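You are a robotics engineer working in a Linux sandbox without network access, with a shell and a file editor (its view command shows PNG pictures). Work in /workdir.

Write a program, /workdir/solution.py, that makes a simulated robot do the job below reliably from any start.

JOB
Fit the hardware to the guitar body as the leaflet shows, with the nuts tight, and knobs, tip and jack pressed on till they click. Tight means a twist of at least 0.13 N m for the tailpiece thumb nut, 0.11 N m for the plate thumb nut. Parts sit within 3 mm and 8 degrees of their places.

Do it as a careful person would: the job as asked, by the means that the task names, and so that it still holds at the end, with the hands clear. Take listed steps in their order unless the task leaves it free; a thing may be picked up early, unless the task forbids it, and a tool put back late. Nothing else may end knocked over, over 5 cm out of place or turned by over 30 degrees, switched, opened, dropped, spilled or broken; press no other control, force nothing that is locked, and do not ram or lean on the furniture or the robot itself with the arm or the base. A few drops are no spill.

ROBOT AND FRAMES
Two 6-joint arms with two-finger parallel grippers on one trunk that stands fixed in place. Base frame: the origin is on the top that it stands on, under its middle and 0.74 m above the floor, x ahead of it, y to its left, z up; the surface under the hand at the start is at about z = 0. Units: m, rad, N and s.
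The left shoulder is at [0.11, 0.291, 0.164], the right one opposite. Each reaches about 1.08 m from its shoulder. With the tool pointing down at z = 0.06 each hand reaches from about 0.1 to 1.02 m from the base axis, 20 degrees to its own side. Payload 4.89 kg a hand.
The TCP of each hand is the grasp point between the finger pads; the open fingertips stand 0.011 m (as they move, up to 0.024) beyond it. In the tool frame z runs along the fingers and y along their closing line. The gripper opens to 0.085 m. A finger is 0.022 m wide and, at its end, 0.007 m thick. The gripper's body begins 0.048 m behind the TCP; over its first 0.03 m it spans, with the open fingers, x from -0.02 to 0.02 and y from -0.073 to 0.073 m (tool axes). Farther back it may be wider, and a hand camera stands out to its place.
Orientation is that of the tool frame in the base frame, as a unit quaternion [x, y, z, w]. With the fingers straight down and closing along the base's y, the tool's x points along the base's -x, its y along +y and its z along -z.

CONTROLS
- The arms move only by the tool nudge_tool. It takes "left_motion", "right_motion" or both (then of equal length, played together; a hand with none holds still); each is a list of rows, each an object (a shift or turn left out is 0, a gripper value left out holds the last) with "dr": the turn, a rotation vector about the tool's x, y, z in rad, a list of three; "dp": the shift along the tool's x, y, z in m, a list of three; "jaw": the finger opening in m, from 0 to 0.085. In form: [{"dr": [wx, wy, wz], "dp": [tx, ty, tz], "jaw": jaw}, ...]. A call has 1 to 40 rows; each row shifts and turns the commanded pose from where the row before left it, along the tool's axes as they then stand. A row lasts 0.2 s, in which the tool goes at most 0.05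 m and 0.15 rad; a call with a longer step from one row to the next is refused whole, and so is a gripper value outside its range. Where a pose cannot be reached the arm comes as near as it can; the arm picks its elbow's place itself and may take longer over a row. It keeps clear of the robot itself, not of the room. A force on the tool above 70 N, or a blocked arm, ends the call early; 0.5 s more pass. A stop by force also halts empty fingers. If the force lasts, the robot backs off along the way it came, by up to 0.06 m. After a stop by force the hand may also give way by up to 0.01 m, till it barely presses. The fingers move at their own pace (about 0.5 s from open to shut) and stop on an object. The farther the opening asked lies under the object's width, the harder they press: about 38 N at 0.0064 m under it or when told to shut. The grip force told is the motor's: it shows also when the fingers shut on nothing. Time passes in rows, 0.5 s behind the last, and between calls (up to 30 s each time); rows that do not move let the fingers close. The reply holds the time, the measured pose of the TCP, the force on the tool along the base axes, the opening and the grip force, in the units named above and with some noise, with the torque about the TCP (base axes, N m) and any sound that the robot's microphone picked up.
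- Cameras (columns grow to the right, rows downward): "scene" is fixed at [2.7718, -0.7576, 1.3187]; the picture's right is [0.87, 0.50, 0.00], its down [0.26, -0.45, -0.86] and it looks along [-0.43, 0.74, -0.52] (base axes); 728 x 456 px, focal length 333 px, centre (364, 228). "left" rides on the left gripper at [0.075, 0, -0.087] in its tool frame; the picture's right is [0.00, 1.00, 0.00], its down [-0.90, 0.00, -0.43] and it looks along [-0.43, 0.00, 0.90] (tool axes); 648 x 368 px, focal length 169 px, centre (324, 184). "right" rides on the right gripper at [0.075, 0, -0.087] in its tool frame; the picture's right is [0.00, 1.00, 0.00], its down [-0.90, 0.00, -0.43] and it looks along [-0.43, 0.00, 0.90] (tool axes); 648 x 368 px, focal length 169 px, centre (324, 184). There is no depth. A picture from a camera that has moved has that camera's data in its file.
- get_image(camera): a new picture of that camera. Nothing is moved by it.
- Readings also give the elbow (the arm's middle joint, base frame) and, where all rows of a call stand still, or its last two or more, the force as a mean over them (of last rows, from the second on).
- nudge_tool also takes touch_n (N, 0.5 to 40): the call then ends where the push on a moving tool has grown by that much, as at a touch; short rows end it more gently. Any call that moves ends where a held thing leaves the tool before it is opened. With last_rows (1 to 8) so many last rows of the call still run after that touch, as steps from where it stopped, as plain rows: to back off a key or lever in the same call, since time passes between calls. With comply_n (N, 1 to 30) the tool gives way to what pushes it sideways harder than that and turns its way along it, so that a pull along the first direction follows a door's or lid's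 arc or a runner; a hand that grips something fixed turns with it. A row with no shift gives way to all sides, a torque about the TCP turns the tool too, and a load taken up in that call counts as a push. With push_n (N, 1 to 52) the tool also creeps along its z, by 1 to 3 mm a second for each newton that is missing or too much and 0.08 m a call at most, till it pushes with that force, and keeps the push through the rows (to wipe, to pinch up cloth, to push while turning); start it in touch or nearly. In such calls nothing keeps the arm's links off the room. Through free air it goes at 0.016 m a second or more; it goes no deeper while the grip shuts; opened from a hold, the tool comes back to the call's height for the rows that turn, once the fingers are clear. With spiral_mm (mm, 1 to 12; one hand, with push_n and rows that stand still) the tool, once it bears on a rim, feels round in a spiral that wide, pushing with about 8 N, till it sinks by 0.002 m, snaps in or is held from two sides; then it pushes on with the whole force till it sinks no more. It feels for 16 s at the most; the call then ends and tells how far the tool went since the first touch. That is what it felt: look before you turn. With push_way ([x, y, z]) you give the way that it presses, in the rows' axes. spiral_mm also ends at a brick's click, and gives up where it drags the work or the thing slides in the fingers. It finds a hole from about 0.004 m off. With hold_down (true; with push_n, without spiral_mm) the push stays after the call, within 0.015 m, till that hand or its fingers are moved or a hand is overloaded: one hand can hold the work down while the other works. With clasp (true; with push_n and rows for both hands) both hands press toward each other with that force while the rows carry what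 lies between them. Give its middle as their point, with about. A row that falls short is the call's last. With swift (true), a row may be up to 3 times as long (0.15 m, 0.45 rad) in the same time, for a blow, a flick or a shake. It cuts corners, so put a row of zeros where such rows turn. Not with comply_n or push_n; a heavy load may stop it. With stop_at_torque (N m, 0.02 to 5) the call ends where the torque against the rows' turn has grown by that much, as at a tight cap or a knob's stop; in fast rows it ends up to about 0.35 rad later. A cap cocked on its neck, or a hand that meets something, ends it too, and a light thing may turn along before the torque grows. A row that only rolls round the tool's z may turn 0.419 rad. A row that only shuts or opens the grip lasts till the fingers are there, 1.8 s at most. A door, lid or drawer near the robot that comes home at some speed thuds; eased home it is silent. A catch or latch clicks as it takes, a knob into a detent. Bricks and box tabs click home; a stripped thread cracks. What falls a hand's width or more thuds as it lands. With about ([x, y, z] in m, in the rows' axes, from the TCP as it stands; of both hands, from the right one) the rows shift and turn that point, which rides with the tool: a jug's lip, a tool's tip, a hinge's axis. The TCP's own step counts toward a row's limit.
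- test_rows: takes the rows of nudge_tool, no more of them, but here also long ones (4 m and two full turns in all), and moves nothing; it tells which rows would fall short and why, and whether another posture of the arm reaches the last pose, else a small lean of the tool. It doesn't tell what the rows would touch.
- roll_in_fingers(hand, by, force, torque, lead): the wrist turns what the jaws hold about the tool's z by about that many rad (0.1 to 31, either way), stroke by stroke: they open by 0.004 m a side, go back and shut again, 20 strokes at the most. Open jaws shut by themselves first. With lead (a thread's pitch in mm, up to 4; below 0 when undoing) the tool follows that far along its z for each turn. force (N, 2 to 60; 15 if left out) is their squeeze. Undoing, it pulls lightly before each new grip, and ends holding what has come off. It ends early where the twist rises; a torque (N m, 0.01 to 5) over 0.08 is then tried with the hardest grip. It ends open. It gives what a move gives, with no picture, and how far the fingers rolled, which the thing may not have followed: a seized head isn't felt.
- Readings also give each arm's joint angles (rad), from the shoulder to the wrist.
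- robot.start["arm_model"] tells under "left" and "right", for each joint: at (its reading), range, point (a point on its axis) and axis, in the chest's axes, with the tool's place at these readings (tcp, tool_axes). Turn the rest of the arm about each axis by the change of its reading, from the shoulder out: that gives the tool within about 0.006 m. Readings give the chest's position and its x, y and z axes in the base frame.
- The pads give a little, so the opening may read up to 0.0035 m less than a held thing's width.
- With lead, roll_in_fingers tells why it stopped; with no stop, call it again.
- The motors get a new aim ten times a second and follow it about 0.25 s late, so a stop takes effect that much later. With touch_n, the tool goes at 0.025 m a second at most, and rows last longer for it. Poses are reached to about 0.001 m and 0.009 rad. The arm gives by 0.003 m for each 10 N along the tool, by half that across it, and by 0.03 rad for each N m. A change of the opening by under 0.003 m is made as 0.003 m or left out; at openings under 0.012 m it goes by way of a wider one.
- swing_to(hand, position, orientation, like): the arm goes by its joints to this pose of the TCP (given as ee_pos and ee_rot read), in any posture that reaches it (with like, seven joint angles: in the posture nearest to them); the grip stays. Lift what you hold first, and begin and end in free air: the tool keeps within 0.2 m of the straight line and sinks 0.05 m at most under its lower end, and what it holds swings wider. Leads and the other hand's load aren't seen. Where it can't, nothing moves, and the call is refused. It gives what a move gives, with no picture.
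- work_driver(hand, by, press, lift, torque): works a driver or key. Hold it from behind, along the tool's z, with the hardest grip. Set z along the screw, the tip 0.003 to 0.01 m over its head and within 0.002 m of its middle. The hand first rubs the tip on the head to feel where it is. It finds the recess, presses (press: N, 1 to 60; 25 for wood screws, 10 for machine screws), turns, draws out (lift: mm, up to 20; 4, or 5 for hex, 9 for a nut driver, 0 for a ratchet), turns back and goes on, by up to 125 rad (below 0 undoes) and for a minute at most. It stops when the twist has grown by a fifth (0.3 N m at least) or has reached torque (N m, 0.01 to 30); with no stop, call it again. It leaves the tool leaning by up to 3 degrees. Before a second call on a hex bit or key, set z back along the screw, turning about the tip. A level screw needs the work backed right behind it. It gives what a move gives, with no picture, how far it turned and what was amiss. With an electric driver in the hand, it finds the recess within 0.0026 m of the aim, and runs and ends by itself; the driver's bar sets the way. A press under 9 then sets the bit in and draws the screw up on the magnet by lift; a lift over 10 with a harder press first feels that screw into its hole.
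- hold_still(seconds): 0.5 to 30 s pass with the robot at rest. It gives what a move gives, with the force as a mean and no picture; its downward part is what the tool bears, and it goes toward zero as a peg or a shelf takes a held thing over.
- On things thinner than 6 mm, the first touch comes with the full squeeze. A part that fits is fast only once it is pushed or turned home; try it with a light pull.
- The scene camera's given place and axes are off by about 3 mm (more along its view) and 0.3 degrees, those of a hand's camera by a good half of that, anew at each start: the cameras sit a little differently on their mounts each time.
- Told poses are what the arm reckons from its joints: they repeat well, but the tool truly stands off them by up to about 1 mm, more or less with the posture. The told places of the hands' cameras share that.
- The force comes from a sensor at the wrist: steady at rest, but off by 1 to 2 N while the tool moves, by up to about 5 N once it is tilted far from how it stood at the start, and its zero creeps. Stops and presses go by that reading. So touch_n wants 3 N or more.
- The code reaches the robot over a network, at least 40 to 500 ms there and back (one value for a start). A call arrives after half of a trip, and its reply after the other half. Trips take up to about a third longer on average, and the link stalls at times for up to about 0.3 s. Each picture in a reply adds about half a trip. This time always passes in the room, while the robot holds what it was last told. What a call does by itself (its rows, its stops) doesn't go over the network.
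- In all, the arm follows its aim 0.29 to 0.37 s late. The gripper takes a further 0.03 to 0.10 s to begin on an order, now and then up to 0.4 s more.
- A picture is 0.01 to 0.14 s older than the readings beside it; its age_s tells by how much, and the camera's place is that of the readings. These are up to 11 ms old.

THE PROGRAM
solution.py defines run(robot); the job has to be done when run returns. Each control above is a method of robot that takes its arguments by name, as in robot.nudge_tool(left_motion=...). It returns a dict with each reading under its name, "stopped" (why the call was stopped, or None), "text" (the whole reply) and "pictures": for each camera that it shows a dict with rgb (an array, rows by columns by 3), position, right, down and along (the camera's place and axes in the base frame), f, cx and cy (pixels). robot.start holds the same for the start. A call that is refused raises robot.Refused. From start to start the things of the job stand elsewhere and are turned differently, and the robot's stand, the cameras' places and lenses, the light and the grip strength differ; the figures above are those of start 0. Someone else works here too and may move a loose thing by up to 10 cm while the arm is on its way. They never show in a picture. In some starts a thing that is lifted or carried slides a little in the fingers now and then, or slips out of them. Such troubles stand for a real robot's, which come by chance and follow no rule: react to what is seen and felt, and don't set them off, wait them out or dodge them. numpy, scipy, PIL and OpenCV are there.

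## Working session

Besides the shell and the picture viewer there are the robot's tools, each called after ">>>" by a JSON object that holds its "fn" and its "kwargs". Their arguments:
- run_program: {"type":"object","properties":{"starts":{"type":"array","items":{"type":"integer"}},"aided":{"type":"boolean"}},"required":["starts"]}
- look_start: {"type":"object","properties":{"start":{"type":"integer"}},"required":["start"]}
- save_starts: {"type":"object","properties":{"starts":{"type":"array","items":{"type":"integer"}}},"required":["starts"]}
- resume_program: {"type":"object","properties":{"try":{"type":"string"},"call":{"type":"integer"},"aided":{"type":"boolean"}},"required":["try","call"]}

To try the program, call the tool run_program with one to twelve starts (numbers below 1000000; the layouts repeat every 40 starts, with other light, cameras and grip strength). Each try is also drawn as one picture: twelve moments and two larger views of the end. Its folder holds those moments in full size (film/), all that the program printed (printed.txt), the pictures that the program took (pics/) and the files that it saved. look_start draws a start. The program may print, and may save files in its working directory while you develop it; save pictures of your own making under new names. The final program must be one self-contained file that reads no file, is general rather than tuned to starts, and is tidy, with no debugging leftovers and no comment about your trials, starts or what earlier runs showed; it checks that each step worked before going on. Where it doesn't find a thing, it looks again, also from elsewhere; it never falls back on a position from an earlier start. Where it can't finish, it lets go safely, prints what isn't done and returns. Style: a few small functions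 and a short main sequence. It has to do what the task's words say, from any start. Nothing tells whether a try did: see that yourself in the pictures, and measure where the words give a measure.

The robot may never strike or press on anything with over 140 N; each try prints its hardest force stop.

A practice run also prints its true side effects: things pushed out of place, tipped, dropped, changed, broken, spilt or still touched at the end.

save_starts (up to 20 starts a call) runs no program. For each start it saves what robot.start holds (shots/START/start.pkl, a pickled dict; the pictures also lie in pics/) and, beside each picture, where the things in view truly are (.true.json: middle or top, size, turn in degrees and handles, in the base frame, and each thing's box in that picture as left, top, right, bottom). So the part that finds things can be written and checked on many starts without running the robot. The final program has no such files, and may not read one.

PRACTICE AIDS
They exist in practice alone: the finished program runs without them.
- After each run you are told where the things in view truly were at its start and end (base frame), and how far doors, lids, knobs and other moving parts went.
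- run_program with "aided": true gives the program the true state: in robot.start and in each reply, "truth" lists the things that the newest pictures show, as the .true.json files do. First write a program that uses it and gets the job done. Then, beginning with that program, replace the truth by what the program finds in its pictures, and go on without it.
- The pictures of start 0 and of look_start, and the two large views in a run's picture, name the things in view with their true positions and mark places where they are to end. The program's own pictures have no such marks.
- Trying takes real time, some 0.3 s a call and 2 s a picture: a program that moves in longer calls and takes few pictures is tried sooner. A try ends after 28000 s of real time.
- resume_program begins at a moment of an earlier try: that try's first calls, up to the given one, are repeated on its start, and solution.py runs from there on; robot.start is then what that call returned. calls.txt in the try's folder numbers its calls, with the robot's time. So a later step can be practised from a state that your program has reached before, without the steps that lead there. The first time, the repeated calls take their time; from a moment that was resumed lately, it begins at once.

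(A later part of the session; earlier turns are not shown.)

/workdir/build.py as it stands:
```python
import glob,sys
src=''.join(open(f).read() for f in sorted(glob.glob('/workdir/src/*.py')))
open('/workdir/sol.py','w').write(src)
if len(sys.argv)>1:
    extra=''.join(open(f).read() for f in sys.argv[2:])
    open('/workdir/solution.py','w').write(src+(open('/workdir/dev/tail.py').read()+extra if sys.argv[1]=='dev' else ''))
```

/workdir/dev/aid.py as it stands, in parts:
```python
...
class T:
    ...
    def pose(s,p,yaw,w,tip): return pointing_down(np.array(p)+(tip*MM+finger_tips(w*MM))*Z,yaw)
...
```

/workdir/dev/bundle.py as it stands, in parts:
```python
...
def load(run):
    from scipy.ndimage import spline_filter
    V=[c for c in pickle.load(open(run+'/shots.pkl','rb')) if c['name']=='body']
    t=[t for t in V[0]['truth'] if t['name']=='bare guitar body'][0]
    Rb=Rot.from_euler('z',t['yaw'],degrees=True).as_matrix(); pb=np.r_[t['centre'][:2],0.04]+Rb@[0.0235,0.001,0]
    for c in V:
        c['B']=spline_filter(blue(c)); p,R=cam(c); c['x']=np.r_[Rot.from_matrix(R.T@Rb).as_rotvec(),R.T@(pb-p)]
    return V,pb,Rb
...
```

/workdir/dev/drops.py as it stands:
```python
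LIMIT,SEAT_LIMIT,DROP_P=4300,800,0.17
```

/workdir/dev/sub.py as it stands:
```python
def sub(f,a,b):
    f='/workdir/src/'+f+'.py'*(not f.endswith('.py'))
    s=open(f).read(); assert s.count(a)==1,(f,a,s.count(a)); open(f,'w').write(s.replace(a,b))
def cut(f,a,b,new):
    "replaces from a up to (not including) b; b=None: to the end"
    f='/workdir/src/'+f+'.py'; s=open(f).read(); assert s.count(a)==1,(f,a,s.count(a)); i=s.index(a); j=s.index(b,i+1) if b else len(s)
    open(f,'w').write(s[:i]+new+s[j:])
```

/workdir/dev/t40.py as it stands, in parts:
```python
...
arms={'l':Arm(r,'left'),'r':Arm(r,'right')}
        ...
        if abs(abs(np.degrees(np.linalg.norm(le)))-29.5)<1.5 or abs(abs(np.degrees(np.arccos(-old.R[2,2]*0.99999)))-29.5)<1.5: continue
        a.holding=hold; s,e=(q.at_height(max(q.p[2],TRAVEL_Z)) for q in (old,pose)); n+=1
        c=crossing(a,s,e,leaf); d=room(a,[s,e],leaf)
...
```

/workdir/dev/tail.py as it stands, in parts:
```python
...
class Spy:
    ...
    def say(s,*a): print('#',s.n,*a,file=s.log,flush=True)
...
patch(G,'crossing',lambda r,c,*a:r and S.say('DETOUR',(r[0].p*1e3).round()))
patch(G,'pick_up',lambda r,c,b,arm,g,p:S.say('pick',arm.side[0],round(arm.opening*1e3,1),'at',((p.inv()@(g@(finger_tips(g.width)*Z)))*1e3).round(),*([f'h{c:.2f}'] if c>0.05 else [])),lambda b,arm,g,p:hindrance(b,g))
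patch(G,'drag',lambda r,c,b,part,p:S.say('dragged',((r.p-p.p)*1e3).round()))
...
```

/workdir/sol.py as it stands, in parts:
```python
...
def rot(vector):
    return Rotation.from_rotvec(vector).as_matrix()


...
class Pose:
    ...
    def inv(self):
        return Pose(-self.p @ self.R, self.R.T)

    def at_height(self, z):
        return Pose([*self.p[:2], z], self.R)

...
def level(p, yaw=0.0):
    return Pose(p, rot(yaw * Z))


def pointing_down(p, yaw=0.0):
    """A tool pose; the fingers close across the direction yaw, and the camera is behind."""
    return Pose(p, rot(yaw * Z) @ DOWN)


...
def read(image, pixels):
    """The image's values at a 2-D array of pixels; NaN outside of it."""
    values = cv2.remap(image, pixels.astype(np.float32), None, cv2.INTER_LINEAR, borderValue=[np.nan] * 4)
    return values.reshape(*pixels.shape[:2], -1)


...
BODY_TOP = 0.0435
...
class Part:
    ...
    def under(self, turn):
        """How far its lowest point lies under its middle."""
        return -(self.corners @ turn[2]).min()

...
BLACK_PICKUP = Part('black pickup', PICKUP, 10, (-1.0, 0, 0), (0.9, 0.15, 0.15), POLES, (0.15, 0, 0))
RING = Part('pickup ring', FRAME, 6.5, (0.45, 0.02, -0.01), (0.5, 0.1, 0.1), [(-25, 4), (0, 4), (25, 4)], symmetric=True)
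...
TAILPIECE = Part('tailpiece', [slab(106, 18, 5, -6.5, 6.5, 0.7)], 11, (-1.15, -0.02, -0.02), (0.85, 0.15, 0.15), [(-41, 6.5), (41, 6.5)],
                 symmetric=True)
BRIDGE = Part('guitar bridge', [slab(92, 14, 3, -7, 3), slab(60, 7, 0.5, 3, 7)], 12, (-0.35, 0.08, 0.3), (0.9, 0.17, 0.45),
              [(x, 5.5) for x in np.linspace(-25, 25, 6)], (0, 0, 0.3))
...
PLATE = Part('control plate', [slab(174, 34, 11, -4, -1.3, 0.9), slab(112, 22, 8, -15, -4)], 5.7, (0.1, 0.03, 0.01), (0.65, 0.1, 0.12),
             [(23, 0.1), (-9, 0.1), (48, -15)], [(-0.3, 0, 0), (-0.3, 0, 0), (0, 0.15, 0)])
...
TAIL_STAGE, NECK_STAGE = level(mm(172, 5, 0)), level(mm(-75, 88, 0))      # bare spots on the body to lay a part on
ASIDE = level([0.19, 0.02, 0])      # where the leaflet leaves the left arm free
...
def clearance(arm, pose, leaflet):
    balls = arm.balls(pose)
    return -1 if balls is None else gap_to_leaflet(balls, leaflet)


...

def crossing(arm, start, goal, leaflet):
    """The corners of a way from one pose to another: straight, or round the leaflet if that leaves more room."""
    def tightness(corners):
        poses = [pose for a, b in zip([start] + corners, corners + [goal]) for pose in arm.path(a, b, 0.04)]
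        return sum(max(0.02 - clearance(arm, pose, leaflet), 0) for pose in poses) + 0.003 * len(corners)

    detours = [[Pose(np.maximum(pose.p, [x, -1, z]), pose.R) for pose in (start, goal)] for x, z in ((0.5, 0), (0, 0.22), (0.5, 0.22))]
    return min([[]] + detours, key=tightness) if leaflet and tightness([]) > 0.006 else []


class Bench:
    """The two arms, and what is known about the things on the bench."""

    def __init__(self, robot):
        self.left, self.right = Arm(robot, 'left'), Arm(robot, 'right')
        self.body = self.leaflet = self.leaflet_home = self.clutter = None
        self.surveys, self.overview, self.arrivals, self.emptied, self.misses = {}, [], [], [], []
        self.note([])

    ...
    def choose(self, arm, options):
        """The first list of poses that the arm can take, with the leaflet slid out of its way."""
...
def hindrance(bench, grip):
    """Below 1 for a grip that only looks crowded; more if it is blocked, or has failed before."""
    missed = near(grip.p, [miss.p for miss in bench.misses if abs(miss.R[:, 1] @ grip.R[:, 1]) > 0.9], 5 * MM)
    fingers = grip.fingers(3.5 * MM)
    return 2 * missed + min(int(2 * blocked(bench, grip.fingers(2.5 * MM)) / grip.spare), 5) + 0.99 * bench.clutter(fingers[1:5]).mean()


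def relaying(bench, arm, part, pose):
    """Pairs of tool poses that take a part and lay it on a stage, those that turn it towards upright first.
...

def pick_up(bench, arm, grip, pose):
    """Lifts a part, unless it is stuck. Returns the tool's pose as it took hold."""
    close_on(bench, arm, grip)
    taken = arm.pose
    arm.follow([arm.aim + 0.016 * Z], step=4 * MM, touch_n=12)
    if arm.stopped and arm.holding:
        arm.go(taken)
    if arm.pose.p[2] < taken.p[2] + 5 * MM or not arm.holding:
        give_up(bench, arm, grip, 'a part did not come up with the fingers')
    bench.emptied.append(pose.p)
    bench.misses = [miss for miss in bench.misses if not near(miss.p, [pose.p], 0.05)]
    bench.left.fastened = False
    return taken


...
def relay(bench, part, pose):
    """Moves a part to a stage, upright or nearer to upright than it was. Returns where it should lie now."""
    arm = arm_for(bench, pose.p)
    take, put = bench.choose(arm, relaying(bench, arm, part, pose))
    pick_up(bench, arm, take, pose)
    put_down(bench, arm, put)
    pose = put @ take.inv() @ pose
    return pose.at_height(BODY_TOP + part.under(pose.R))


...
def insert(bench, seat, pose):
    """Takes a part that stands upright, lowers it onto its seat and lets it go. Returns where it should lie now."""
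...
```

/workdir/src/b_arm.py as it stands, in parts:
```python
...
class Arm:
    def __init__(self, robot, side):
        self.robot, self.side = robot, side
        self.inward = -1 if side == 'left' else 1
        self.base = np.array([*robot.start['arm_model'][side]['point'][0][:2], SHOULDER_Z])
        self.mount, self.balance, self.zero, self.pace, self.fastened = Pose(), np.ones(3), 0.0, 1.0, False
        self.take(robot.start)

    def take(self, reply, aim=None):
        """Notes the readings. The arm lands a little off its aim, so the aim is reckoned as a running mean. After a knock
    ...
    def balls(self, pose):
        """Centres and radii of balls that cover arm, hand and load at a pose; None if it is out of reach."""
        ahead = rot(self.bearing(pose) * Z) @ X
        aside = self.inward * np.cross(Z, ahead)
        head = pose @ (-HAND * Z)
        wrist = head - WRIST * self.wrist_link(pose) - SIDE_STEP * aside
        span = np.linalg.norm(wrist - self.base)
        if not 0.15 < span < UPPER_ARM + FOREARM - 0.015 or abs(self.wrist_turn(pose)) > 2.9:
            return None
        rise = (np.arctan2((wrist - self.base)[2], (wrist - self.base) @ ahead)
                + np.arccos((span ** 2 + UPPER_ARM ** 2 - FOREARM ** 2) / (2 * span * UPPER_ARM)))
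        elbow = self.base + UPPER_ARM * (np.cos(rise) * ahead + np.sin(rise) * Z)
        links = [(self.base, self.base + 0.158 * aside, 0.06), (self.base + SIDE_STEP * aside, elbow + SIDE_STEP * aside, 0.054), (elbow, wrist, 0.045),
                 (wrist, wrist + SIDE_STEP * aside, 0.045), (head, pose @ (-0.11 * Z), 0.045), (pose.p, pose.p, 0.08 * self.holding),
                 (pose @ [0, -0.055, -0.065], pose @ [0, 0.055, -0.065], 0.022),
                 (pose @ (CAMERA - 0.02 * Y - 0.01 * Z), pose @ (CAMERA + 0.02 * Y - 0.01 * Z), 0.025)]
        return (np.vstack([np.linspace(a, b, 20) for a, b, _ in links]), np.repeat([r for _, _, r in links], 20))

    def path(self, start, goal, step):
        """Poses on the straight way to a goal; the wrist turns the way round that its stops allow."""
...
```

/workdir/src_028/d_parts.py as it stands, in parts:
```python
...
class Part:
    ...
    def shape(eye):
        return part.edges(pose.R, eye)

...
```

```bash
cd /workdir/dev; python3 - <<'E'
from sub import *
sub('e_bench',"sum(max(0.02 - clearance(arm, pose, leaflet), 0) for pose in poses) + 0.003 * len(corners)","sum(max(0.01 - clearance(arm, pose, leaflet), 0) for pose in poses) + 0.003 * len(corners)")
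sub('e_bench',"[[Pose(np.maximum(pose.p, [x, -1, z]), pose.R) for pose in (start, goal)] for x, z in ((0.5, 0), (0, 0.22), (0.5, 0.22))]","[[Pose(np.maximum(pose.p, [0.5, -1, z]), pose.R) for pose in (start, goal)] for z in (0, 0.22)]")
E
cd ..; python3 build.py; cd dev; OMP_NUM_THREADS=1 python3 t40.py 0 | cut -c1-170 | grep -v '^$' | grep -v ' 0$' | grep -B1 "\]$" | tail -40
```

```text
029_start1 3543 17.8s 13
   905r [ 274. -302.  130.]->[ 332. -154.  130.] direct 5 ends 27,25 new 25 [ 500. -302.  130.]
   1110l [420. 269. 401.]->[470. 440. 621.] direct 8 ends 65,8 new 8 
   1567r [272. -34. 129.]->[170. -83. 130.] direct 4 ends 17,35 new 34 [500. -34. 129.]
   1569r [170. -83. 130.]->[342.  41. 130.] direct -14 ends 35,29 new 29 [500. -83. 130.]
--
029_start5 957 5.1s 1
   1791r [328.  87. 129.]->[298. -21. 130.] direct 5 ends 18,17 new 17 [500.  87. 129.]
--
032_start63 320 1.9s 1
   221rH [ 325. -241.  120.]->[493. 223. 120.] direct -15 ends -11,75 new 10 [ 500. -241.  120.]
```

```bash
cd /workdir/dev; OMP_NUM_THREADS=1 python3 t40.py 032_start78 | cut -c1-170; cat > /tmp/t.py <<'E'
exec(open('/workdir/dev/t40.py').read().split('for f in')[0])
a=arms['r']; a.holding=True; leaf=level([0.19,0.032,0])
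s=pointing_down([0.327,-0.2137,0.12],np.radians(-180)); 
for e in (pointing_down([0.547,0.232,0.12],np.radians(90.2)), pointing_down([0.53,0.312,0.12],np.radians(90.2))):
  for c in [[]]+[[Pose(np.maximum(pose.p, [0.5, -1, z]), pose.R) for pose in (s, e)] for z in (0, 0.22)]:
    way=[s,*c,e]; print([round(1e3*clearance(a,p,leaf)) for x,y in zip(way,way[1:]) for p in a.path(x,y,0.04)])
  print(crossing(a,s,e,leaf))
E
python3 /tmp/t.py
```

```text
032_start78 89 0.8s 2
   39r [ 451. -700.  399.]->[600. 150. 359.] direct -1000 ends 77,-1000 new -1000 
   248rH [ 327. -214.  120.]->[547. 232. 120.] direct -20 ends -22,45 new -20 
[-17, -2, 13, 27, 42, 57, 71, 86, 101, 108, 93, 74, 54]
[-1000, -1000, -1000, -1000, -1000, 122, 124, 124, 123, 121, 116, 110, 103, 93, 82, 69, 54, 54]
[-1000, -1000, -1000, -1000, -1000, 134, 137, 138, 138, 136, 132, 126, 118, 108, 95, 80, 61, 60, 58, 54]
[]
[-20, -8, 4, 15, 27, 39, 51, 63, 74, 86, 98, 91, 73, 52, 21]
[-1000, -1000, -1000, -1000, -1000, 121, 123, 124, 126, 124, 120, 115, 108, 99, 89, 77, 63, 47, 21, 21]
[-1000, -1000, -1000, -1000, -1000, 134, 138, 140, 140, 139, 136, 131, 123, 114, 103, 89, 71, 49, -1000, -1000, 21, 21]
[]
```

```bash
cd /workdir/dev; python3 - <<'E'
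from sub import *
sub('b_arm',"""(head, pose @ (-0.11 * Z), 0.045), (pose.p, pose.p, 0.08 * self.holding),
""","""(head, pose @ (-0.11 * Z), 0.045), (*pose @ (self.load * self.holding), 0.025 * self.holding),
""")
sub('b_arm',"        self.take(robot.start)\n","        self.load = np.zeros((2, 3))    # the ends of the part that is held, in the tool frame\n        self.take(robot.start)\n")
sub('g_hold',"def pick_up(bench, arm, grip, pose):","def pick_up(bench, arm, grip, part, pose):")
sub('g_hold',"    taken = arm.pose\n","    taken, arm.load = arm.pose, grip.inv() @ pose @ np.outer([-0.5, 0.5], part.size[0] * X)\n")
sub('g_hold',"pick_up(bench, arm, take, pose)","pick_up(bench, arm, take, part, pose)")
sub('h_fit',"pick_up(bench, arm, take, pose)","pick_up(bench, arm, take, part, pose)")
cut('e_bench',"def crossing(","class Bench:",'''def crossing(arm, start, goal, leaflet):
    """The corners of a way from one pose to another: straight, or round or over the leaflet if that is in the way."""
    def tightness(corners):
        poses = [pose for a, b in zip([start] + corners, corners + [goal]) for pose in arm.path(a, b, 0.03)]
        return sum(max(0.01 - clearance(arm, pose, leaflet), 0) for pose in poses) + 0.003 * len(corners)

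    ends = [[[], [pose + max(0.47 - pose.p[0], 0) * X], [pose + max(0.33 - pose.p[2], 0) * Z]] for pose in (start, goal)]
    return min((first + last for first, last in product(*ends)), key=tightness) if leaflet and tightness([]) > 0.015 else []


''')
s=open('tail.py').read()
s=s.replace("lambda r,c,b,arm,g,p:S.say('pick'","lambda r,c,b,arm,g,part,p:S.say('pick'").replace("lambda b,arm,g,p:hindrance(b,g)","lambda b,arm,g,part,p:hindrance(b,g)")
open('tail.py','w').write(s)
s=open('t40.py').read().replace("a.holding=hold;","a.holding=hold; a.load=np.array([[-0.05,0,0.02],[0.05,0,0.02]]);")
open('t40.py','w').write(s)
E
cd ..; python3 build.py; cd dev; cat > /tmp/t.py <<'E'
exec(open('/workdir/dev/t40.py').read().split('for f in')[0])
a=arms['r']; a.holding=True; leaf=level([0.19,0.032,0])
s=pointing_down([0.327,-0.2137,0.12],np.radians(-180)); 
a.load=s.at_height(0.021).inv()@np.array([[0.241,-0.2137,0.004],[0.342,-0.2137,0.004]])
for e in (pointing_down([0.547,0.232,0.12],np.radians(90.2)), pointing_down([0.53,0.312,0.12],np.radians(90.2))):
  for c in [[],crossing(a,s,e,leaf)]:
    way=[s,*c,e]; print([(q.p*1e3).round() for q in c],[round(1e3*clearance(a,p,leaf)) for x,y in zip(way,way[1:]) for p in a.path(x,y,0.03)])
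E
python3 /tmp/t.py; OMP_NUM_THREADS=1 python3 t40.py 0 | cut -c1-170 | grep -v '^$' | grep -v ' 0$' | grep -B1 "\]$" | tail -40
```

```text
[] [-24, -25, -23, -10, 4, 19, 34, 50, 66, 82, 99, 117, 109, 97, 84, 70, 54]
[array([ 327., -214.,  330.])] [8, 8, 8, 12, 19, 29, 39, 53, 49, 54, 61, 68, 75, 83, 91, 100, 109, 119, 129, 138, 127, 115, 101, 87, 71, 54]
[] [-25, -25, -25, -19, -7, 5, 17, 30, 43, 57, 71, 85, 100, 106, 93, 80, 65, 47, 21]
[array([ 327., -214.,  330.])] [8, 8, 8, 12, 19, 29, 39, 53, 47, 51, 56, 61, 66, 72, 78, 84, 91, 98, 106, 113, 121, 130, 121, 108, 94, 80, 64, 46, 21]
   1567r [272. -34. 129.]->[170. -83. 130.] direct 4 ends 17,35 new 4 
   1569r [170. -83. 130.]->[342.  41. 130.] direct -14 ends 35,29 new 29 [470. -83. 130.]
--
   39r [ 451. -700.  399.]->[600. 150. 359.] direct -1000 ends 77,-1000 new -1000 
   248rH [ 327. -214.  120.]->[547. 232. 120.] direct -18 ends 8,45 new 9 [ 327. -214.  330.]
```

```bash
cd /workdir; python3 build.py dev dev/drops.py; python3 -c "import ast;ast.parse(open('solution.py').read())"; rm -rf src_033; cp -r src src_033
cat > /tmp/t.py <<'E'
import sys,pickle; sys.path.insert(0,'/workdir')
from sol import *
class R: pass
r=R(); r.start=pickle.load(open('/workdir/shots/0/start.pkl','rb'))
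b=Bench(r); b.body=level([0.6,0.27,BODY_TOP],np.pi/2); b.leaflet=ASIDE; b.clutter=lambda p:np.zeros(p.reshape(-1,3).shape[0])
for part in (BLACK_PICKUP,PLATE,BRIDGE,TAILPIECE,RING):
  for lean in (180,90,-90,63,135):
    R_=rot(np.radians(lean)*X); pose=b.body@NECK_STAGE@Pose(part.under(R_)*Z,R_)
    take,put=b.choose(b.left,relaying(b,b.left,part,pose)); print(part.name,lean,round(take.width*1e3,1),round(put.R[2,2],2))
E
python3 /tmp/t.py
```

```text
black pickup 180 35.0 -0.57
black pickup 90 28.0 -0.57
black pickup -90 28.0 -0.57
black pickup 63 28.0 -0.57
black pickup 135 28.0 -0.57
control plate 180 21.9 -0.57
control plate 90 2.7 -0.57
control plate -90 2.7 -0.57
control plate 63 2.7 -0.57
control plate 135 2.7 -0.57
guitar bridge 180 14.0 -0.57
guitar bridge 90 10.0 -0.57
guitar bridge -90 10.0 -0.57
guitar bridge 63 10.0 -0.57
guitar bridge 135 10.0 -0.57
tailpiece 180 18.0 -0.57
tailpiece 90 13.0 -0.57
tailpiece -90 13.0 -0.57
tailpiece 63 13.0 -0.57
tailpiece 135 13.0 -0.57
pickup ring 180 50.0 -0.57
pickup ring 90 8.0 -0.57
pickup ring -90 8.0 -0.57
pickup ring 63 8.0 -0.57
pickup ring 135 8.0 -0.57
```

>>> {"fn": "run_program", "kwargs": {"starts": [31,54,78,42,43,44,46,48,53,56,58,61], "aided": true}}

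```text
start 31: the program ran to its end; ended at 3046 s after 1195 calls; force stops 0; side effects: none; picture: runs/033_start31/film.png
truly, at the start (base frame, m): bare guitar body middle [0.618, 0.17, 0.034], turned 90.0 degrees; cream pickup middle [0.784, -0.169, 0.023], turned -90.0 degrees; pickup ring middle [0.584, -0.139, 0.013], turned -180.0 degrees; black pickup middle [0.672, -0.091, 0.023], turned -88.0 degrees; pickup ring middle [0.446, -0.126, 0.011], turned -169.0 degrees; guitar bridge middle [0.727, -0.25, 0.016], turned 131.0 degrees; tailpiece middle [0.646, -0.248, 0.016], turned 0.0 degrees; control plate middle [0.62, 0.458, 0.024], turned -180.0 degrees; tailpiece thumb nut middle [0.688, 0.503, 0.015], turned -144.0 degrees; tailpiece thumb nut middle [0.714, 0.544, 0.015], turned -96.0 degrees; barrel jack middle [0.785, 0.367, 0.01], turned -130.0 degrees; plate thumb nut middle [0.635, 0.535, 0.014], turned 151.0 degrees; plate thumb nut middle [0.647, 0.58, 0.014], turned 90.0 degrees; guitar knob middle [0.775, 0.568, 0.018], turned -75.0 degrees; guitar knob middle [0.585, 0.596, 0.018], turned 168.0 degrees; guitar knob middle [0.736, 0.473, 0.018], turned 49.0 degrees
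truly, at the end (base frame, m): bare guitar body middle [0.618, 0.164, 0.034], turned 90.0 degrees; cream pickup middle [0.619, 0.102, 0.042], turned -90.0 degrees; pickup ring middle [0.616, 0.188, 0.048], turned 91.0 degrees; black pickup middle [0.617, 0.188, 0.042], turned -89.0 degrees; pickup ring middle [0.619, 0.103, 0.048], turned 90.0 degrees; guitar bridge middle [0.618, 0.235, 0.059], turned 90.0 degrees; tailpiece middle [0.617, 0.285, 0.053], turned -90.0 degrees; control plate middle [0.519, 0.264, 0.048], turned 90.0 degrees; tailpiece thumb nut middle [0.658, 0.285, 0.065], turned -163.0 degrees; tailpiece thumb nut middle [0.576, 0.284, 0.065], turned -106.0 degrees; barrel jack middle [0.692, 0.34, 0.042], turned 23.0 degrees; guitar knob middle [0.519, 0.308, 0.058], turned 20.0 degrees; guitar knob middle [0.519, 0.276, 0.058], turned -149.0 degrees; guitar knob middle [0.52, 0.244, 0.058], turned -22.0 degrees; green band t-shirt middle [0.461, -0.444, 0.046], its own corners (two of the hem, then the upper outer ends) [[0.363, -0.401, 0.002], [0.395, -0.42, 0.001], [0.365, -0.484, 0.03], [0.365, -0.469, 0.004]], the middle of its top edge [0.52, -0.465, 0.079], 13% lying open
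All parts are fitted and checked.

start 54: the program ran to its end; ended at 2845 s after 1067 calls; force stops 0; side effects: none; picture: runs/033_start54/film.png
truly, at the start (base frame, m): bare guitar body middle [0.609, 0.267, 0.034], turned 90.0 degrees; cream pickup middle [0.749, -0.055, 0.023], turned 177.0 degrees; pickup ring middle [0.583, -0.047, 0.013], turned 177.0 degrees; black pickup middle [0.671, -0.051, 0.023], turned 177.0 degrees; pickup ring middle [0.498, -0.042, 0.013], turned 177.0 degrees; guitar bridge middle [0.719, -0.127, 0.016], turned -93.0 degrees; tailpiece middle [0.584, -0.157, 0.016], turned -42.0 degrees; control plate middle [0.605, 0.557, 0.024], turned -162.0 degrees; bridge collar middle [0.658, 0.643, 0.013], turned -16.0 degrees; tailpiece thumb nut middle [0.703, 0.626, 0.015], turned 92.0 degrees; tailpiece thumb nut middle [0.753, 0.626, 0.015], turned -50.0 degrees; barrel jack middle [0.775, 0.534, 0.02], turned 124.0 degrees; plate thumb nut middle [0.587, 0.655, 0.014], turned -23.0 degrees; plate thumb nut middle [0.627, 0.68, 0.014], turned -73.0 degrees; guitar knob middle [0.597, 0.621, 0.018], turned 92.0 degrees; guitar knob middle [0.583, 0.703, 0.018], turned 152.0 degrees
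truly, at the end (base frame, m): bare guitar body middle [0.608, 0.263, 0.034], turned 91.0 degrees; cream pickup middle [0.609, 0.202, 0.042], turned 91.0 degrees; pickup ring middle [0.609, 0.287, 0.048], turned 91.0 degrees; black pickup middle [0.609, 0.288, 0.042], turned 91.0 degrees; pickup ring middle [0.608, 0.201, 0.048], turned 91.0 degrees; guitar bridge middle [0.608, 0.334, 0.059], turned -89.0 degrees; tailpiece middle [0.607, 0.384, 0.053], turned -89.0 degrees; control plate middle [0.509, 0.362, 0.048], turned 91.0 degrees; tailpiece thumb nut middle [0.647, 0.385, 0.065], turned 26.0 degrees; tailpiece thumb nut middle [0.565, 0.383, 0.065], turned -60.0 degrees; barrel jack middle [0.68, 0.441, 0.042], turned 168.0 degrees; guitar knob middle [0.509, 0.342, 0.058], turned -176.0 degrees; guitar knob middle [0.509, 0.374, 0.058], turned 153.0 degrees; guitar knob middle [0.508, 0.406, 0.058], turned -176.0 degrees
truly, parts that move: brown mailer front wall turns from 90 (shut) to 0 (open) degrees: 0 at the start, 0 to 0 on the way, 0 at the end; brown mailer left front ear turns from 90 (shut) to 0 (open) degrees: -0 at the start, -0 to -0 on the way, -0 at the end
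All parts are fitted and checked.

start 78: the program ran to its end; ended at 3530 s after 1496 calls; force stops 0; side effects: none; picture: runs/033_start78/film.png
truly, at the start (base frame, m): bare guitar body middle [0.617, 0.327, 0.034], turned 91.0 degrees; cream pickup middle [0.778, -0.037, 0.023], turned 25.0 degrees; pickup ring middle [0.584, 0.011, 0.013], turned -180.0 degrees; black pickup middle [0.672, 0.011, 0.023], turned 180.0 degrees; pickup ring middle [0.328, 0.06, 0.004], turned -45.0 degrees; guitar bridge middle [0.676, -0.105, 0.016], turned 140.0 degrees; tailpiece middle [0.55, -0.088, 0.016], turned 90.0 degrees; tailpiece thumb nut middle [0.778, 0.713, 0.015], turned -41.0 degrees; tailpiece thumb nut middle [0.556, 0.748, 0.015], turned 131.0 degrees; barrel jack middle [0.664, 0.792, 0.009], turned -173.0 degrees; plate thumb nut middle [0.595, 0.721, 0.014], turned -90.0 degrees; guitar knob middle [0.742, 0.664, 0.018], turned 145.0 degrees; blue patch cord middle [0.307, 0.814, 0.012]; orange patch cord middle [0.381, 0.814, 0.012]; teal lead board middle [0.27, 0.775, 0.005], turned 90.0 degrees; yellow patch cord middle [0.159, 0.814, 0.012]
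truly, at the end (base frame, m): bare guitar body middle [0.617, 0.327, 0.034], turned 91.0 degrees; cream pickup middle [0.619, 0.266, 0.042], turned -89.0 degrees; pickup ring middle [0.618, 0.351, 0.048], turned 91.0 degrees; black pickup middle [0.617, 0.351, 0.042], turned 91.0 degrees; pickup ring middle [0.618, 0.265, 0.048], turned 91.0 degrees; guitar bridge middle [0.616, 0.398, 0.059], turned 91.0 degrees; tailpiece middle [0.615, 0.448, 0.053], turned 91.0 degrees; control plate middle [0.518, 0.426, 0.048], turned 91.0 degrees; tailpiece thumb nut middle [0.574, 0.447, 0.065], turned -49.0 degrees; tailpiece thumb nut middle [0.656, 0.449, 0.065], turned -162.0 degrees; barrel jack middle [0.689, 0.504, 0.042], turned 25.0 degrees; plate thumb nut middle [0.52, 0.35, 0.051], turned -16.0 degrees; guitar knob middle [0.518, 0.438, 0.058], turned 15.0 degrees; guitar knob middle [0.519, 0.406, 0.058], turned -124.0 degrees; guitar knob middle [0.517, 0.47, 0.058], turned 65.0 degrees
truly, parts that move: brown mailer front wall turns from 90 (shut) to 0 (open) degrees: 0 at the start, 0 to 0 on the way, 0 at the end; brown mailer left front ear turns from 90 (shut) to 0 (open) degrees: -0 at the start, -0 to -0 on the way, -0 at the end
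GAVE UP 14 switch tip SeatTimeout
Not fitted: switch tip.

start 42: the program ran to its end; ended at 2780 s after 1045 calls; force stops 0; side effects: none; picture: runs/033_start42/film.png
truly, at the start (base frame, m): bare guitar body middle [0.557, 0.274, 0.034], turned 91.0 degrees; cream pickup middle [0.74, -0.018, 0.022], turned 158.0 degrees; pickup ring middle [0.534, -0.039, 0.013], turned -180.0 degrees; black pickup middle [0.622, -0.039, 0.023], turned 180.0 degrees; pickup ring middle [0.423, -0.045, 0.013], turned -70.0 degrees; guitar bridge middle [0.634, -0.179, 0.014], turned 64.0 degrees; tailpiece middle [0.519, -0.165, 0.016], turned -101.0 degrees; control plate middle [0.57, 0.558, 0.024], turned 180.0 degrees; bridge collar middle [0.577, 0.616, 0.013], turned 80.0 degrees; bridge collar middle [0.683, 0.703, 0.013], turned -77.0 degrees; tailpiece thumb nut middle [0.667, 0.666, 0.015], turned 70.0 degrees; tailpiece thumb nut middle [0.717, 0.627, 0.015], turned 168.0 degrees; barrel jack middle [0.453, 0.706, 0.02], turned 91.0 degrees; plate thumb nut middle [0.614, 0.649, 0.014], turned 99.0 degrees; plate thumb nut middle [0.694, 0.568, 0.014], turned 155.0 degrees; guitar knob middle [0.633, 0.611, 0.018], turned 3.0 degrees
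truly, at the end (base frame, m): bare guitar body middle [0.554, 0.271, 0.034], turned 91.0 degrees; cream pickup middle [0.555, 0.209, 0.042], turned 91.0 degrees; pickup ring middle [0.554, 0.21, 0.048], turned 91.0 degrees; black pickup middle [0.553, 0.295, 0.042], turned 91.0 degrees; pickup ring middle [0.553, 0.294, 0.048], turned -89.0 degrees; guitar bridge middle [0.553, 0.341, 0.059], turned 91.0 degrees; tailpiece middle [0.552, 0.391, 0.053], turned -89.0 degrees; control plate middle [0.455, 0.369, 0.048], turned 91.0 degrees; tailpiece thumb nut middle [0.593, 0.392, 0.065], turned 66.0 degrees; tailpiece thumb nut middle [0.511, 0.391, 0.065], turned 158.0 degrees; barrel jack middle [0.626, 0.448, 0.042], turned 2.0 degrees; guitar knob middle [0.455, 0.381, 0.058], turned 94.0 degrees; guitar knob middle [0.455, 0.349, 0.058], turned 97.0 degrees; guitar knob middle [0.454, 0.413, 0.058], turned -179.0 degrees
All parts are fitted and checked.

start 43: the program ran to its end; ended at 2795 s after 1038 calls; force stops 0; side effects: none; picture: runs/033_start43/film.png
truly, at the start (base frame, m): bare guitar body middle [0.618, 0.225, 0.034], turned 91.0 degrees; cream pickup middle [0.781, -0.108, 0.023], turned -104.0 degrees; pickup ring middle [0.584, -0.089, 0.013], turned 180.0 degrees; black pickup middle [0.672, -0.107, 0.023], turned -111.0 degrees; pickup ring middle [0.486, -0.069, 0.013], turned 70.0 degrees; guitar bridge middle [0.754, -0.049, 0.016], turned -86.0 degrees; tailpiece middle [0.548, -0.221, 0.015], turned -45.0 degrees; control plate middle [0.62, 0.508, 0.024], turned 180.0 degrees; tailpiece thumb nut middle [0.687, 0.556, 0.015], turned -74.0 degrees; tailpiece thumb nut middle [0.7, 0.63, 0.015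], turned 90.0 degrees; barrel jack middle [0.773, 0.489, 0.02], turned 54.0 degrees; guitar knob middle [0.778, 0.54, 0.018], turned 94.0 degrees; guitar knob middle [0.541, 0.572, 0.018], turned 90.0 degrees; green parts board middle [0.62, -0.125, 0.005], turned 90.0 degrees; green band t-shirt middle [0.461, -0.394, 0.046], its own corners (two of the hem, then the upper outer ends) [[0.363, -0.351, 0.002], [0.395, -0.37, 0.001], [0.365, -0.434, 0.03], [0.365, -0.419, 0.004]], the middle of its top edge [0.52, -0.415, 0.079], 13% lying open; guitar leaflet middle [0.286, 0.249, 0.133], turned 96.0 degrees
truly, at the end (base frame, m): bare guitar body middle [0.614, 0.221, 0.034], turned 92.0 degrees; cream pickup middle [0.616, 0.16, 0.042], turned -88.0 degrees; pickup ring middle [0.615, 0.245, 0.048], turned 92.0 degrees; black pickup middle [0.614, 0.246, 0.042], turned -88.0 degrees; pickup ring middle [0.617, 0.161, 0.048], turned 92.0 degrees; guitar bridge middle [0.613, 0.292, 0.059], turned -88.0 degrees; tailpiece middle [0.61, 0.343, 0.053], turned -88.0 degrees; control plate middle [0.515, 0.32, 0.048], turned 92.0 degrees; tailpiece thumb nut middle [0.652, 0.343, 0.065], turned -26.0 degrees; tailpiece thumb nut middle [0.57, 0.341, 0.065], turned 82.0 degrees; barrel jack middle [0.685, 0.399, 0.042], turned 68.0 degrees; plate thumb nut middle [0.517, 0.243, 0.051], turned 97.0 degrees; guitar knob middle [0.513, 0.364, 0.058], turned -174.0 degrees; guitar knob middle [0.515, 0.3, 0.058], turned 116.0 degrees; guitar knob middle [0.514, 0.332, 0.058], turned -178.0 degrees
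All parts are fitted and checked.

start 44: the program ran to its end; ended at 2727 s after 1086 calls; force stops 0; side effects: none; picture: runs/033_start44/film.png
truly, at the start (base frame, m): bare guitar body middle [0.639, 0.228, 0.034], turned 89.0 degrees; cream pickup middle [0.779, -0.088, 0.023], turned 111.0 degrees; pickup ring middle [0.584, -0.089, 0.013], turned -180.0 degrees; black pickup middle [0.668, -0.118, 0.023], turned -119.0 degrees; pickup ring middle [0.449, -0.094, 0.012], turned -12.0 degrees; guitar bridge middle [0.796, -0.216, 0.014], turned 32.0 degrees; tailpiece middle [0.55, -0.188, 0.016], turned 90.0 degrees; control plate middle [0.62, 0.508, 0.024], turned -180.0 degrees; tailpiece thumb nut middle [0.686, 0.599, 0.015], turned 23.0 degrees; guitar knob middle [0.541, 0.552, 0.018], turned 107.0 degrees; guitar leaflet middle [0.289, 0.23, 0.133], turned 93.0 degrees; green parts board middle [0.62, -0.125, 0.005], turned 90.0 degrees; green band t-shirt middle [0.461, -0.394, 0.046], its own corners (two of the hem, then the upper outer ends) [[0.363, -0.351, 0.002], [0.395, -0.37, 0.001], [0.365, -0.434, 0.03], [0.365, -0.419, 0.004]], the middle of its top edge [0.52, -0.415, 0.079], 13% lying open; pink jack plug middle [0.25, 0.596, 0.016], turned 178.0 degrees; blue jack plug middle [0.29, 0.596, 0.016], turned 1.0 degrees; pink jack plug middle [0.216, 0.596, 0.016], turned 1.0 degrees
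truly, at the end (base frame, m): bare guitar body middle [0.633, 0.229, 0.034], turned 89.0 degrees; cream pickup middle [0.632, 0.167, 0.042], turned 89.0 degrees; pickup ring middle [0.635, 0.252, 0.048], turned 89.0 degrees; black pickup middle [0.634, 0.253, 0.042], turned -91.0 degrees; pickup ring middle [0.631, 0.167, 0.048], turned -91.0 degrees; guitar bridge middle [0.634, 0.299, 0.059], turned 89.0 degrees; tailpiece middle [0.635, 0.35, 0.053], turned 89.0 degrees; control plate middle [0.538, 0.332, 0.048], turned 89.0 degrees; tailpiece thumb nut middle [0.677, 0.349, 0.065], turned 14.0 degrees; tailpiece thumb nut middle [0.595, 0.35, 0.065], turned 149.0 degrees; barrel jack middle [0.712, 0.403, 0.042], turned -23.0 degrees; plate thumb nut middle [0.537, 0.255, 0.051], turned 159.0 degrees; guitar knob middle [0.538, 0.344, 0.058], turned 98.0 degrees; guitar knob middle [0.537, 0.312, 0.058], turned -1.0 degrees; guitar knob middle [0.539, 0.376, 0.058], turned -165.0 degrees
truly, parts that move: brown mailer lid turns from 90 (shut) to 0 (open) degrees: -0 at the start, -0 to -0 on the way, -0 at the end; brown mailer right outer wall turns from 90 (shut) to 0 (open) degrees: 0 at the start, 0 to 0 on the way, 0 at the end; brown mailer right inner wall turns from 90 (shut) to 0 (open) degrees: 0 at the start, 0 to 0 on the way, 0 at the end; brown mailer front wall turns from 90 (shut) to 0 (open) degrees: 0 at the start, 0 to 0 on the way, 0 at the end; brown mailer back wall turns from 90 (shut) to 0 (open) degrees: -0 at the start, -0 to -0 on the way, -0 at the end; brown mailer left outer wall turns from 90 (shut) to 0 (open) degrees: 0 at the start, 0 to 0 on the way, 0 at the end
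All parts are fitted and checked.

start 46: the program ran to its end; ended at 2860 s after 1053 calls; force stops 0; side effects: none; picture: runs/033_start46/film.png
truly, at the start (base frame, m): bare guitar body middle [0.631, 0.218, 0.034], turned 88.0 degrees; cream pickup middle [0.772, -0.131, 0.023], turned 89.0 degrees; pickup ring middle [0.584, -0.089, 0.013], turned -180.0 degrees; black pickup middle [0.672, -0.089, 0.023], turned -180.0 degrees; pickup ring middle [0.449, -0.092, 0.012], turned 168.0 degrees; guitar bridge middle [0.753, -0.23, 0.014], turned 115.0 degrees; tailpiece middle [0.65, -0.199, 0.016], turned -172.0 degrees; control plate middle [0.62, 0.508, 0.024], turned -180.0 degrees; tailpiece thumb nut middle [0.776, 0.523, 0.015], turned -5.0 degrees; tailpiece thumb nut middle [0.738, 0.505, 0.015], turned -30.0 degrees; barrel jack middle [0.507, 0.593, 0.02], turned -49.0 degrees; plate thumb nut middle [0.647, 0.605, 0.014], turned -73.0 degrees; plate thumb nut middle [0.686, 0.583, 0.014], turned -7.0 degrees; guitar knob middle [0.594, 0.572, 0.018], turned 90.0 degrees; guitar knob middle [0.699, 0.621, 0.018], turned -82.0 degrees; guitar knob middle [0.589, 0.623, 0.018], turned 179.0 degrees
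truly, at the end (base frame, m): bare guitar body middle [0.621, 0.22, 0.034], turned 89.0 degrees; cream pickup middle [0.62, 0.16, 0.042], turned 89.0 degrees; pickup ring middle [0.621, 0.244, 0.048], turned 89.0 degrees; black pickup middle [0.622, 0.245, 0.042], turned 89.0 degrees; pickup ring middle [0.62, 0.16, 0.048], turned 89.0 degrees; guitar bridge middle [0.622, 0.292, 0.059], turned 89.0 degrees; tailpiece middle [0.623, 0.342, 0.053], turned 89.0 degrees; control plate middle [0.526, 0.324, 0.048], turned 89.0 degrees; tailpiece thumb nut middle [0.582, 0.342, 0.065], turned -15.0 degrees; tailpiece thumb nut middle [0.664, 0.34, 0.065], turned -28.0 degrees; barrel jack middle [0.699, 0.395, 0.042], turned -51.0 degrees; plate thumb nut middle [0.525, 0.247, 0.051], turned -3.0 degrees; guitar knob middle [0.526, 0.304, 0.058], turned 179.0 degrees; guitar knob middle [0.527, 0.368, 0.058], turned 10.0 degrees; guitar knob middle [0.526, 0.336, 0.058], turned 125.0 degrees
All parts are fitted and checked.

start 48: the program ran to its end; ended at 2522 s after 1064 calls; force stops 0; side effects: none; picture: runs/033_start48/film.png
truly, at the start (base frame, m): bare guitar body middle [0.562, 0.268, 0.034], turned 90.0 degrees; cream pickup middle [0.723, -0.062, 0.023], turned -140.0 degrees; pickup ring middle [0.534, -0.039, 0.013], turned -180.0 degrees; black pickup middle [0.622, -0.039, 0.023], turned 180.0 degrees; pickup ring middle [0.415, -0.038, 0.013], turned 69.0 degrees; guitar bridge middle [0.615, -0.161, 0.016], turned -72.0 degrees; tailpiece middle [0.5, -0.138, 0.016], turned 90.0 degrees; control plate middle [0.582, 0.559, 0.024], turned 3.0 degrees; tailpiece thumb nut middle [0.657, 0.612, 0.015], turned 137.0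 degrees; tailpiece thumb nut middle [0.65, 0.68, 0.015], turned 90.0 degrees; barrel jack middle [0.497, 0.709, 0.02], turned -131.0 degrees; plate thumb nut middle [0.693, 0.556, 0.014], turned 48.0 degrees; plate thumb nut middle [0.605, 0.626, 0.014], turned -93.0 degrees; guitar knob middle [0.593, 0.671, 0.018], turned 34.0 degrees; guitar knob middle [0.544, 0.68, 0.018], turned 90.0 degrees; guitar knob middle [0.491, 0.622, 0.018], turned 90.0 degrees
truly, at the end (base frame, m): bare guitar body middle [0.562, 0.267, 0.034], turned 90.0 degrees; cream pickup middle [0.561, 0.207, 0.042], turned 90.0 degrees; pickup ring middle [0.56, 0.207, 0.048], turned 90.0 degrees; black pickup middle [0.561, 0.291, 0.042], turned 90.0 degrees; pickup ring middle [0.562, 0.291, 0.048], turned 91.0 degrees; guitar bridge middle [0.561, 0.339, 0.059], turned -90.0 degrees; tailpiece middle [0.562, 0.388, 0.053], turned 90.0 degrees; control plate middle [0.554, 0.519, 0.017], turned 180.0 degrees; tailpiece thumb nut middle [0.521, 0.388, 0.065], turned 135.0 degrees; tailpiece thumb nut middle [0.603, 0.388, 0.065], turned 80.0 degrees; barrel jack middle [0.637, 0.443, 0.042], turned -68.0 degrees; plate thumb nut middle [0.693, 0.557, 0.014], turned 47.0 degrees; plate thumb nut middle [0.605, 0.627, 0.014], turned -93.0 degrees; guitar knob middle [0.593, 0.672, 0.018], turned 34.0 degrees; guitar knob middle [0.544, 0.681, 0.018], turned 90.0 degrees; guitar knob middle [0.491, 0.623, 0.018], turned 90.0 degrees
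GAVE UP 11 control plate SeatTimeout
cut short

start 53: the program ran to its end; ended at 2733 s after 1025 calls; force stops 0; side effects: none; picture: runs/033_start53/film.png
truly, at the start (base frame, m): bare guitar body middle [0.627, 0.224, 0.034], turned 90.0 degrees; cream pickup middle [0.69, -0.219, 0.023], turned 165.0 degrees; pickup ring middle [0.581, -0.112, 0.013], turned 174.0 degrees; black pickup middle [0.672, -0.067, 0.023], turned 24.0 degrees; pickup ring middle [0.467, -0.066, 0.013], turned -59.0 degrees; guitar bridge middle [0.497, -0.214, 0.016], turned -101.0 degrees; tailpiece middle [0.783, -0.207, 0.016], turned -166.0 degrees; control plate middle [0.62, 0.508, 0.024], turned -180.0 degrees; bridge collar middle [0.602, 0.551, 0.013], turned -126.0 degrees; tailpiece thumb nut middle [0.667, 0.643, 0.015], turned 75.0 degrees; tailpiece thumb nut middle [0.645, 0.605, 0.015], turned 132.0 degrees; barrel jack middle [0.466, 0.674, 0.011], turned -136.0 degrees; guitar knob middle [0.561, 0.554, 0.018], turned -23.0 degrees; guitar knob middle [0.715, 0.604, 0.018], turned -5.0 degrees; guitar knob middle [0.542, 0.601, 0.018], turned 161.0 degrees; orange jack plug middle [0.364, 0.596, 0.016], turned 0.0 degrees
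truly, at the end (base frame, m): bare guitar body middle [0.626, 0.224, 0.034], turned 91.0 degrees; cream pickup middle [0.626, 0.162, 0.042], turned 91.0 degrees; pickup ring middle [0.627, 0.247, 0.048], turned 91.0 degrees; black pickup middle [0.627, 0.248, 0.042], turned 91.0 degrees; pickup ring middle [0.626, 0.163, 0.048], turned -89.0 degrees; guitar bridge middle [0.626, 0.295, 0.059], turned -90.0 degrees; tailpiece middle [0.625, 0.344, 0.053], turned 91.0 degrees; control plate middle [0.528, 0.324, 0.048], turned 91.0 degrees; tailpiece thumb nut middle [0.666, 0.345, 0.065], turned 58.0 degrees; tailpiece thumb nut middle [0.584, 0.344, 0.065], turned 99.0 degrees; barrel jack middle [0.699, 0.401, 0.042], turned -67.0 degrees; plate thumb nut middle [0.527, 0.399, 0.051], turned -127.0 degrees; guitar knob middle [0.528, 0.336, 0.058], turned 68.0 degrees; guitar knob middle [0.529, 0.304, 0.058], turned 83.0 degrees; guitar knob middle [0.528, 0.368, 0.058], turned -68.0 degrees
truly, parts that move: brown mailer front wall turns from 90 (shut) to 0 (open) degrees: 0 at the start, 0 to 0 on the way, 0 at the end
All parts are fitted and checked.

start 56: the program ran to its end; ended at 2611 s after 1043 calls; force stops 0; side effects: none; picture: runs/033_start56/film.png
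truly, at the start (base frame, m): bare guitar body middle [0.622, 0.228, 0.034], turned 89.0 degrees; cream pickup middle [0.797, -0.074, 0.021], turned -155.0 degrees; pickup ring middle [0.588, -0.091, 0.013], turned 180.0 degrees; black pickup middle [0.676, -0.092, 0.023], turned 180.0 degrees; pickup ring middle [0.465, -0.06, 0.013], turned 76.0 degrees; guitar bridge middle [0.704, -0.23, 0.015], turned -33.0 degrees; tailpiece middle [0.621, -0.215, 0.016], turned -147.0 degrees; control plate middle [0.62, 0.508, 0.024], turned 180.0 degrees; tailpiece thumb nut middle [0.7, 0.572, 0.015], turned 90.0 degrees; tailpiece thumb nut middle [0.772, 0.527, 0.015], turned -6.0 degrees; barrel jack middle [0.476, 0.633, 0.02], turned 150.0 degrees; guitar knob middle [0.615, 0.557, 0.018], turned -38.0 degrees; guitar knob middle [0.661, 0.654, 0.018], turned -88.0 degrees; guitar knob middle [0.616, 0.632, 0.018], turned -96.0 degrees; switch tip middle [0.564, 0.604, 0.015], turned 69.0 degrees; green parts board middle [0.624, -0.128, 0.005], turned 90.0 degrees
truly, at the end (base frame, m): bare guitar body middle [0.619, 0.227, 0.034], turned 90.0 degrees; cream pickup middle [0.62, 0.166, 0.042], turned 90.0 degrees; pickup ring middle [0.619, 0.252, 0.048], turned 90.0 degrees; black pickup middle [0.62, 0.251, 0.042], turned 90.0 degrees; pickup ring middle [0.62, 0.166, 0.048], turned 90.0 degrees; guitar bridge middle [0.62, 0.297, 0.059], turned -90.0 degrees; tailpiece middle [0.62, 0.348, 0.053], turned 90.0 degrees; control plate middle [0.522, 0.328, 0.048], turned 90.0 degrees; tailpiece thumb nut middle [0.66, 0.348, 0.065], turned 25.0 degrees; tailpiece thumb nut middle [0.578, 0.348, 0.065], turned -73.0 degrees; guitar knob middle [0.522, 0.308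, 0.058], turned 52.0 degrees; guitar knob middle [0.522, 0.372, 0.058], turned 99.0 degrees; guitar knob middle [0.522, 0.34, 0.058], turned -8.0 degrees
All parts are fitted and checked.

start 58: the program ran to its end; ended at 3047 s after 1123 calls; force stops 0; side effects: none; picture: runs/033_start58/film.png
truly, at the start (base frame, m): bare guitar body middle [0.574, 0.222, 0.034], turned 88.0 degrees; cream pickup middle [0.531, -0.204, 0.023], turned -20.0 degrees; pickup ring middle [0.534, -0.089, 0.013], turned 180.0 degrees; black pickup middle [0.622, -0.089, 0.023], turned 180.0 degrees; pickup ring middle [0.448, -0.089, 0.013], turned 180.0 degrees; guitar bridge middle [0.625, -0.175, 0.016], turned -67.0 degrees; tailpiece middle [0.422, -0.211, 0.016], turned 30.0 degrees; control plate middle [0.57, 0.508, 0.024], turned 180.0 degrees; bridge collar middle [0.673, 0.652, 0.013], turned 103.0 degrees; bridge collar middle [0.698, 0.507, 0.013], turned -179.0 degrees; tailpiece thumb nut middle [0.703, 0.61, 0.015], turned -146.0 degrees; tailpiece thumb nut middle [0.628, 0.637, 0.015], turned -2.0 degrees; barrel jack middle [0.416, 0.598, 0.02], turned 76.0 degrees; plate thumb nut middle [0.699, 0.57, 0.014], turned -102.0 degrees; plate thumb nut middle [0.597, 0.63, 0.014], turned 90.0 degrees; guitar knob middle [0.544, 0.572, 0.018], turned 90.0 degrees
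truly, at the end (base frame, m): bare guitar body middle [0.572, 0.222, 0.034], turned 89.0 degrees; cream pickup middle [0.571, 0.16, 0.042], turned -91.0 degrees; pickup ring middle [0.573, 0.245, 0.048], turned 89.0 degrees; black pickup middle [0.573, 0.246, 0.042], turned 89.0 degrees; pickup ring middle [0.572, 0.16, 0.048], turned 89.0 degrees; guitar bridge middle [0.574, 0.292, 0.059], turned -92.0 degrees; tailpiece middle [0.575, 0.343, 0.053], turned -91.0 degrees; control plate middle [0.477, 0.325, 0.048], turned 88.0 degrees; tailpiece thumb nut middle [0.616, 0.342, 0.065], turned -155.0 degrees; tailpiece thumb nut middle [0.534, 0.344, 0.065], turned 135.0 degrees; barrel jack middle [0.651, 0.396, 0.042], turned 68.0 degrees; guitar knob middle [0.478, 0.369, 0.058], turned 86.0 degrees; guitar knob middle [0.477, 0.337, 0.058], turned 4.0 degrees; guitar knob middle [0.476, 0.305, 0.058], turned -40.0 degrees
All parts are fitted and checked.

start 61: the program ran to its end; ended at 3949 s after 1787 calls; force stops 0; side effects: none; picture: runs/033_start61/film.png
truly, at the start (base frame, m): bare guitar body middle [0.568, 0.17, 0.034], turned 90.0 degrees; cream pickup middle [0.748, -0.244, 0.021], turned -156.0 degrees; pickup ring middle [0.534, -0.139, 0.013], turned -180.0 degrees; black pickup middle [0.622, -0.139, 0.023], turned -180.0 degrees; pickup ring middle [0.366, -0.139, 0.009], turned 72.0 degrees; guitar bridge middle [0.71, -0.123, 0.016], turned -43.0 degrees; tailpiece middle [0.479, -0.28, 0.013], turned -59.0 degrees; control plate middle [0.57, 0.458, 0.024], turned -180.0 degrees; bridge collar middle [0.703, 0.522, 0.013], turned 90.0 degrees; bridge collar middle [0.703, 0.58, 0.013], turned 90.0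 degrees; tailpiece thumb nut middle [0.665, 0.526, 0.015], turned 101.0 degrees; tailpiece thumb nut middle [0.67, 0.584, 0.015], turned 177.0 degrees; barrel jack middle [0.435, 0.582, 0.02], turned -125.0 degrees; plate thumb nut middle [0.699, 0.487, 0.014], turned -41.0 degrees; plate thumb nut middle [0.637, 0.568, 0.014], turned -149.0 degrees; guitar knob middle [0.544, 0.522, 0.018], turned 90.0 degrees
truly, at the end (base frame, m): bare guitar body middle [0.556, 0.171, 0.034], turned 91.0 degrees; cream pickup middle [0.556, 0.109, 0.042], turned 91.0 degrees; pickup ring middle [0.554, 0.196, 0.048], turned 91.0 degrees; black pickup middle [0.554, 0.195, 0.042], turned 91.0 degrees; pickup ring middle [0.556, 0.11, 0.048], turned 91.0 degrees; guitar bridge middle [0.554, 0.242, 0.059], turned -89.0 degrees; tailpiece middle [0.553, 0.292, 0.053], turned -90.0 degrees; control plate middle [0.456, 0.27, 0.048], turned 91.0 degrees; tailpiece thumb nut middle [0.594, 0.293, 0.065], turned -127.0 degrees; plate thumb nut middle [0.455, 0.346, 0.051], turned 1.0 degrees; guitar knob middle [0.456, 0.282, 0.058], turned -179.0 degrees; guitar knob middle [0.455, 0.314, 0.058], turned 6.0 degrees; guitar knob middle [0.456, 0.25, 0.058], turned -20.0 degrees; green band t-shirt middle [0.412, -0.445, 0.044], its own corners (two of the hem, then the upper outer ends) [[0.313, -0.4, 0.002], [0.345, -0.419, 0.001], [0.315, -0.484, 0.031], [0.315, -0.469, 0.003]], the middle of its top edge [0.476, -0.47, 0.073], 13% lying open
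All parts are fitted and checked.
```

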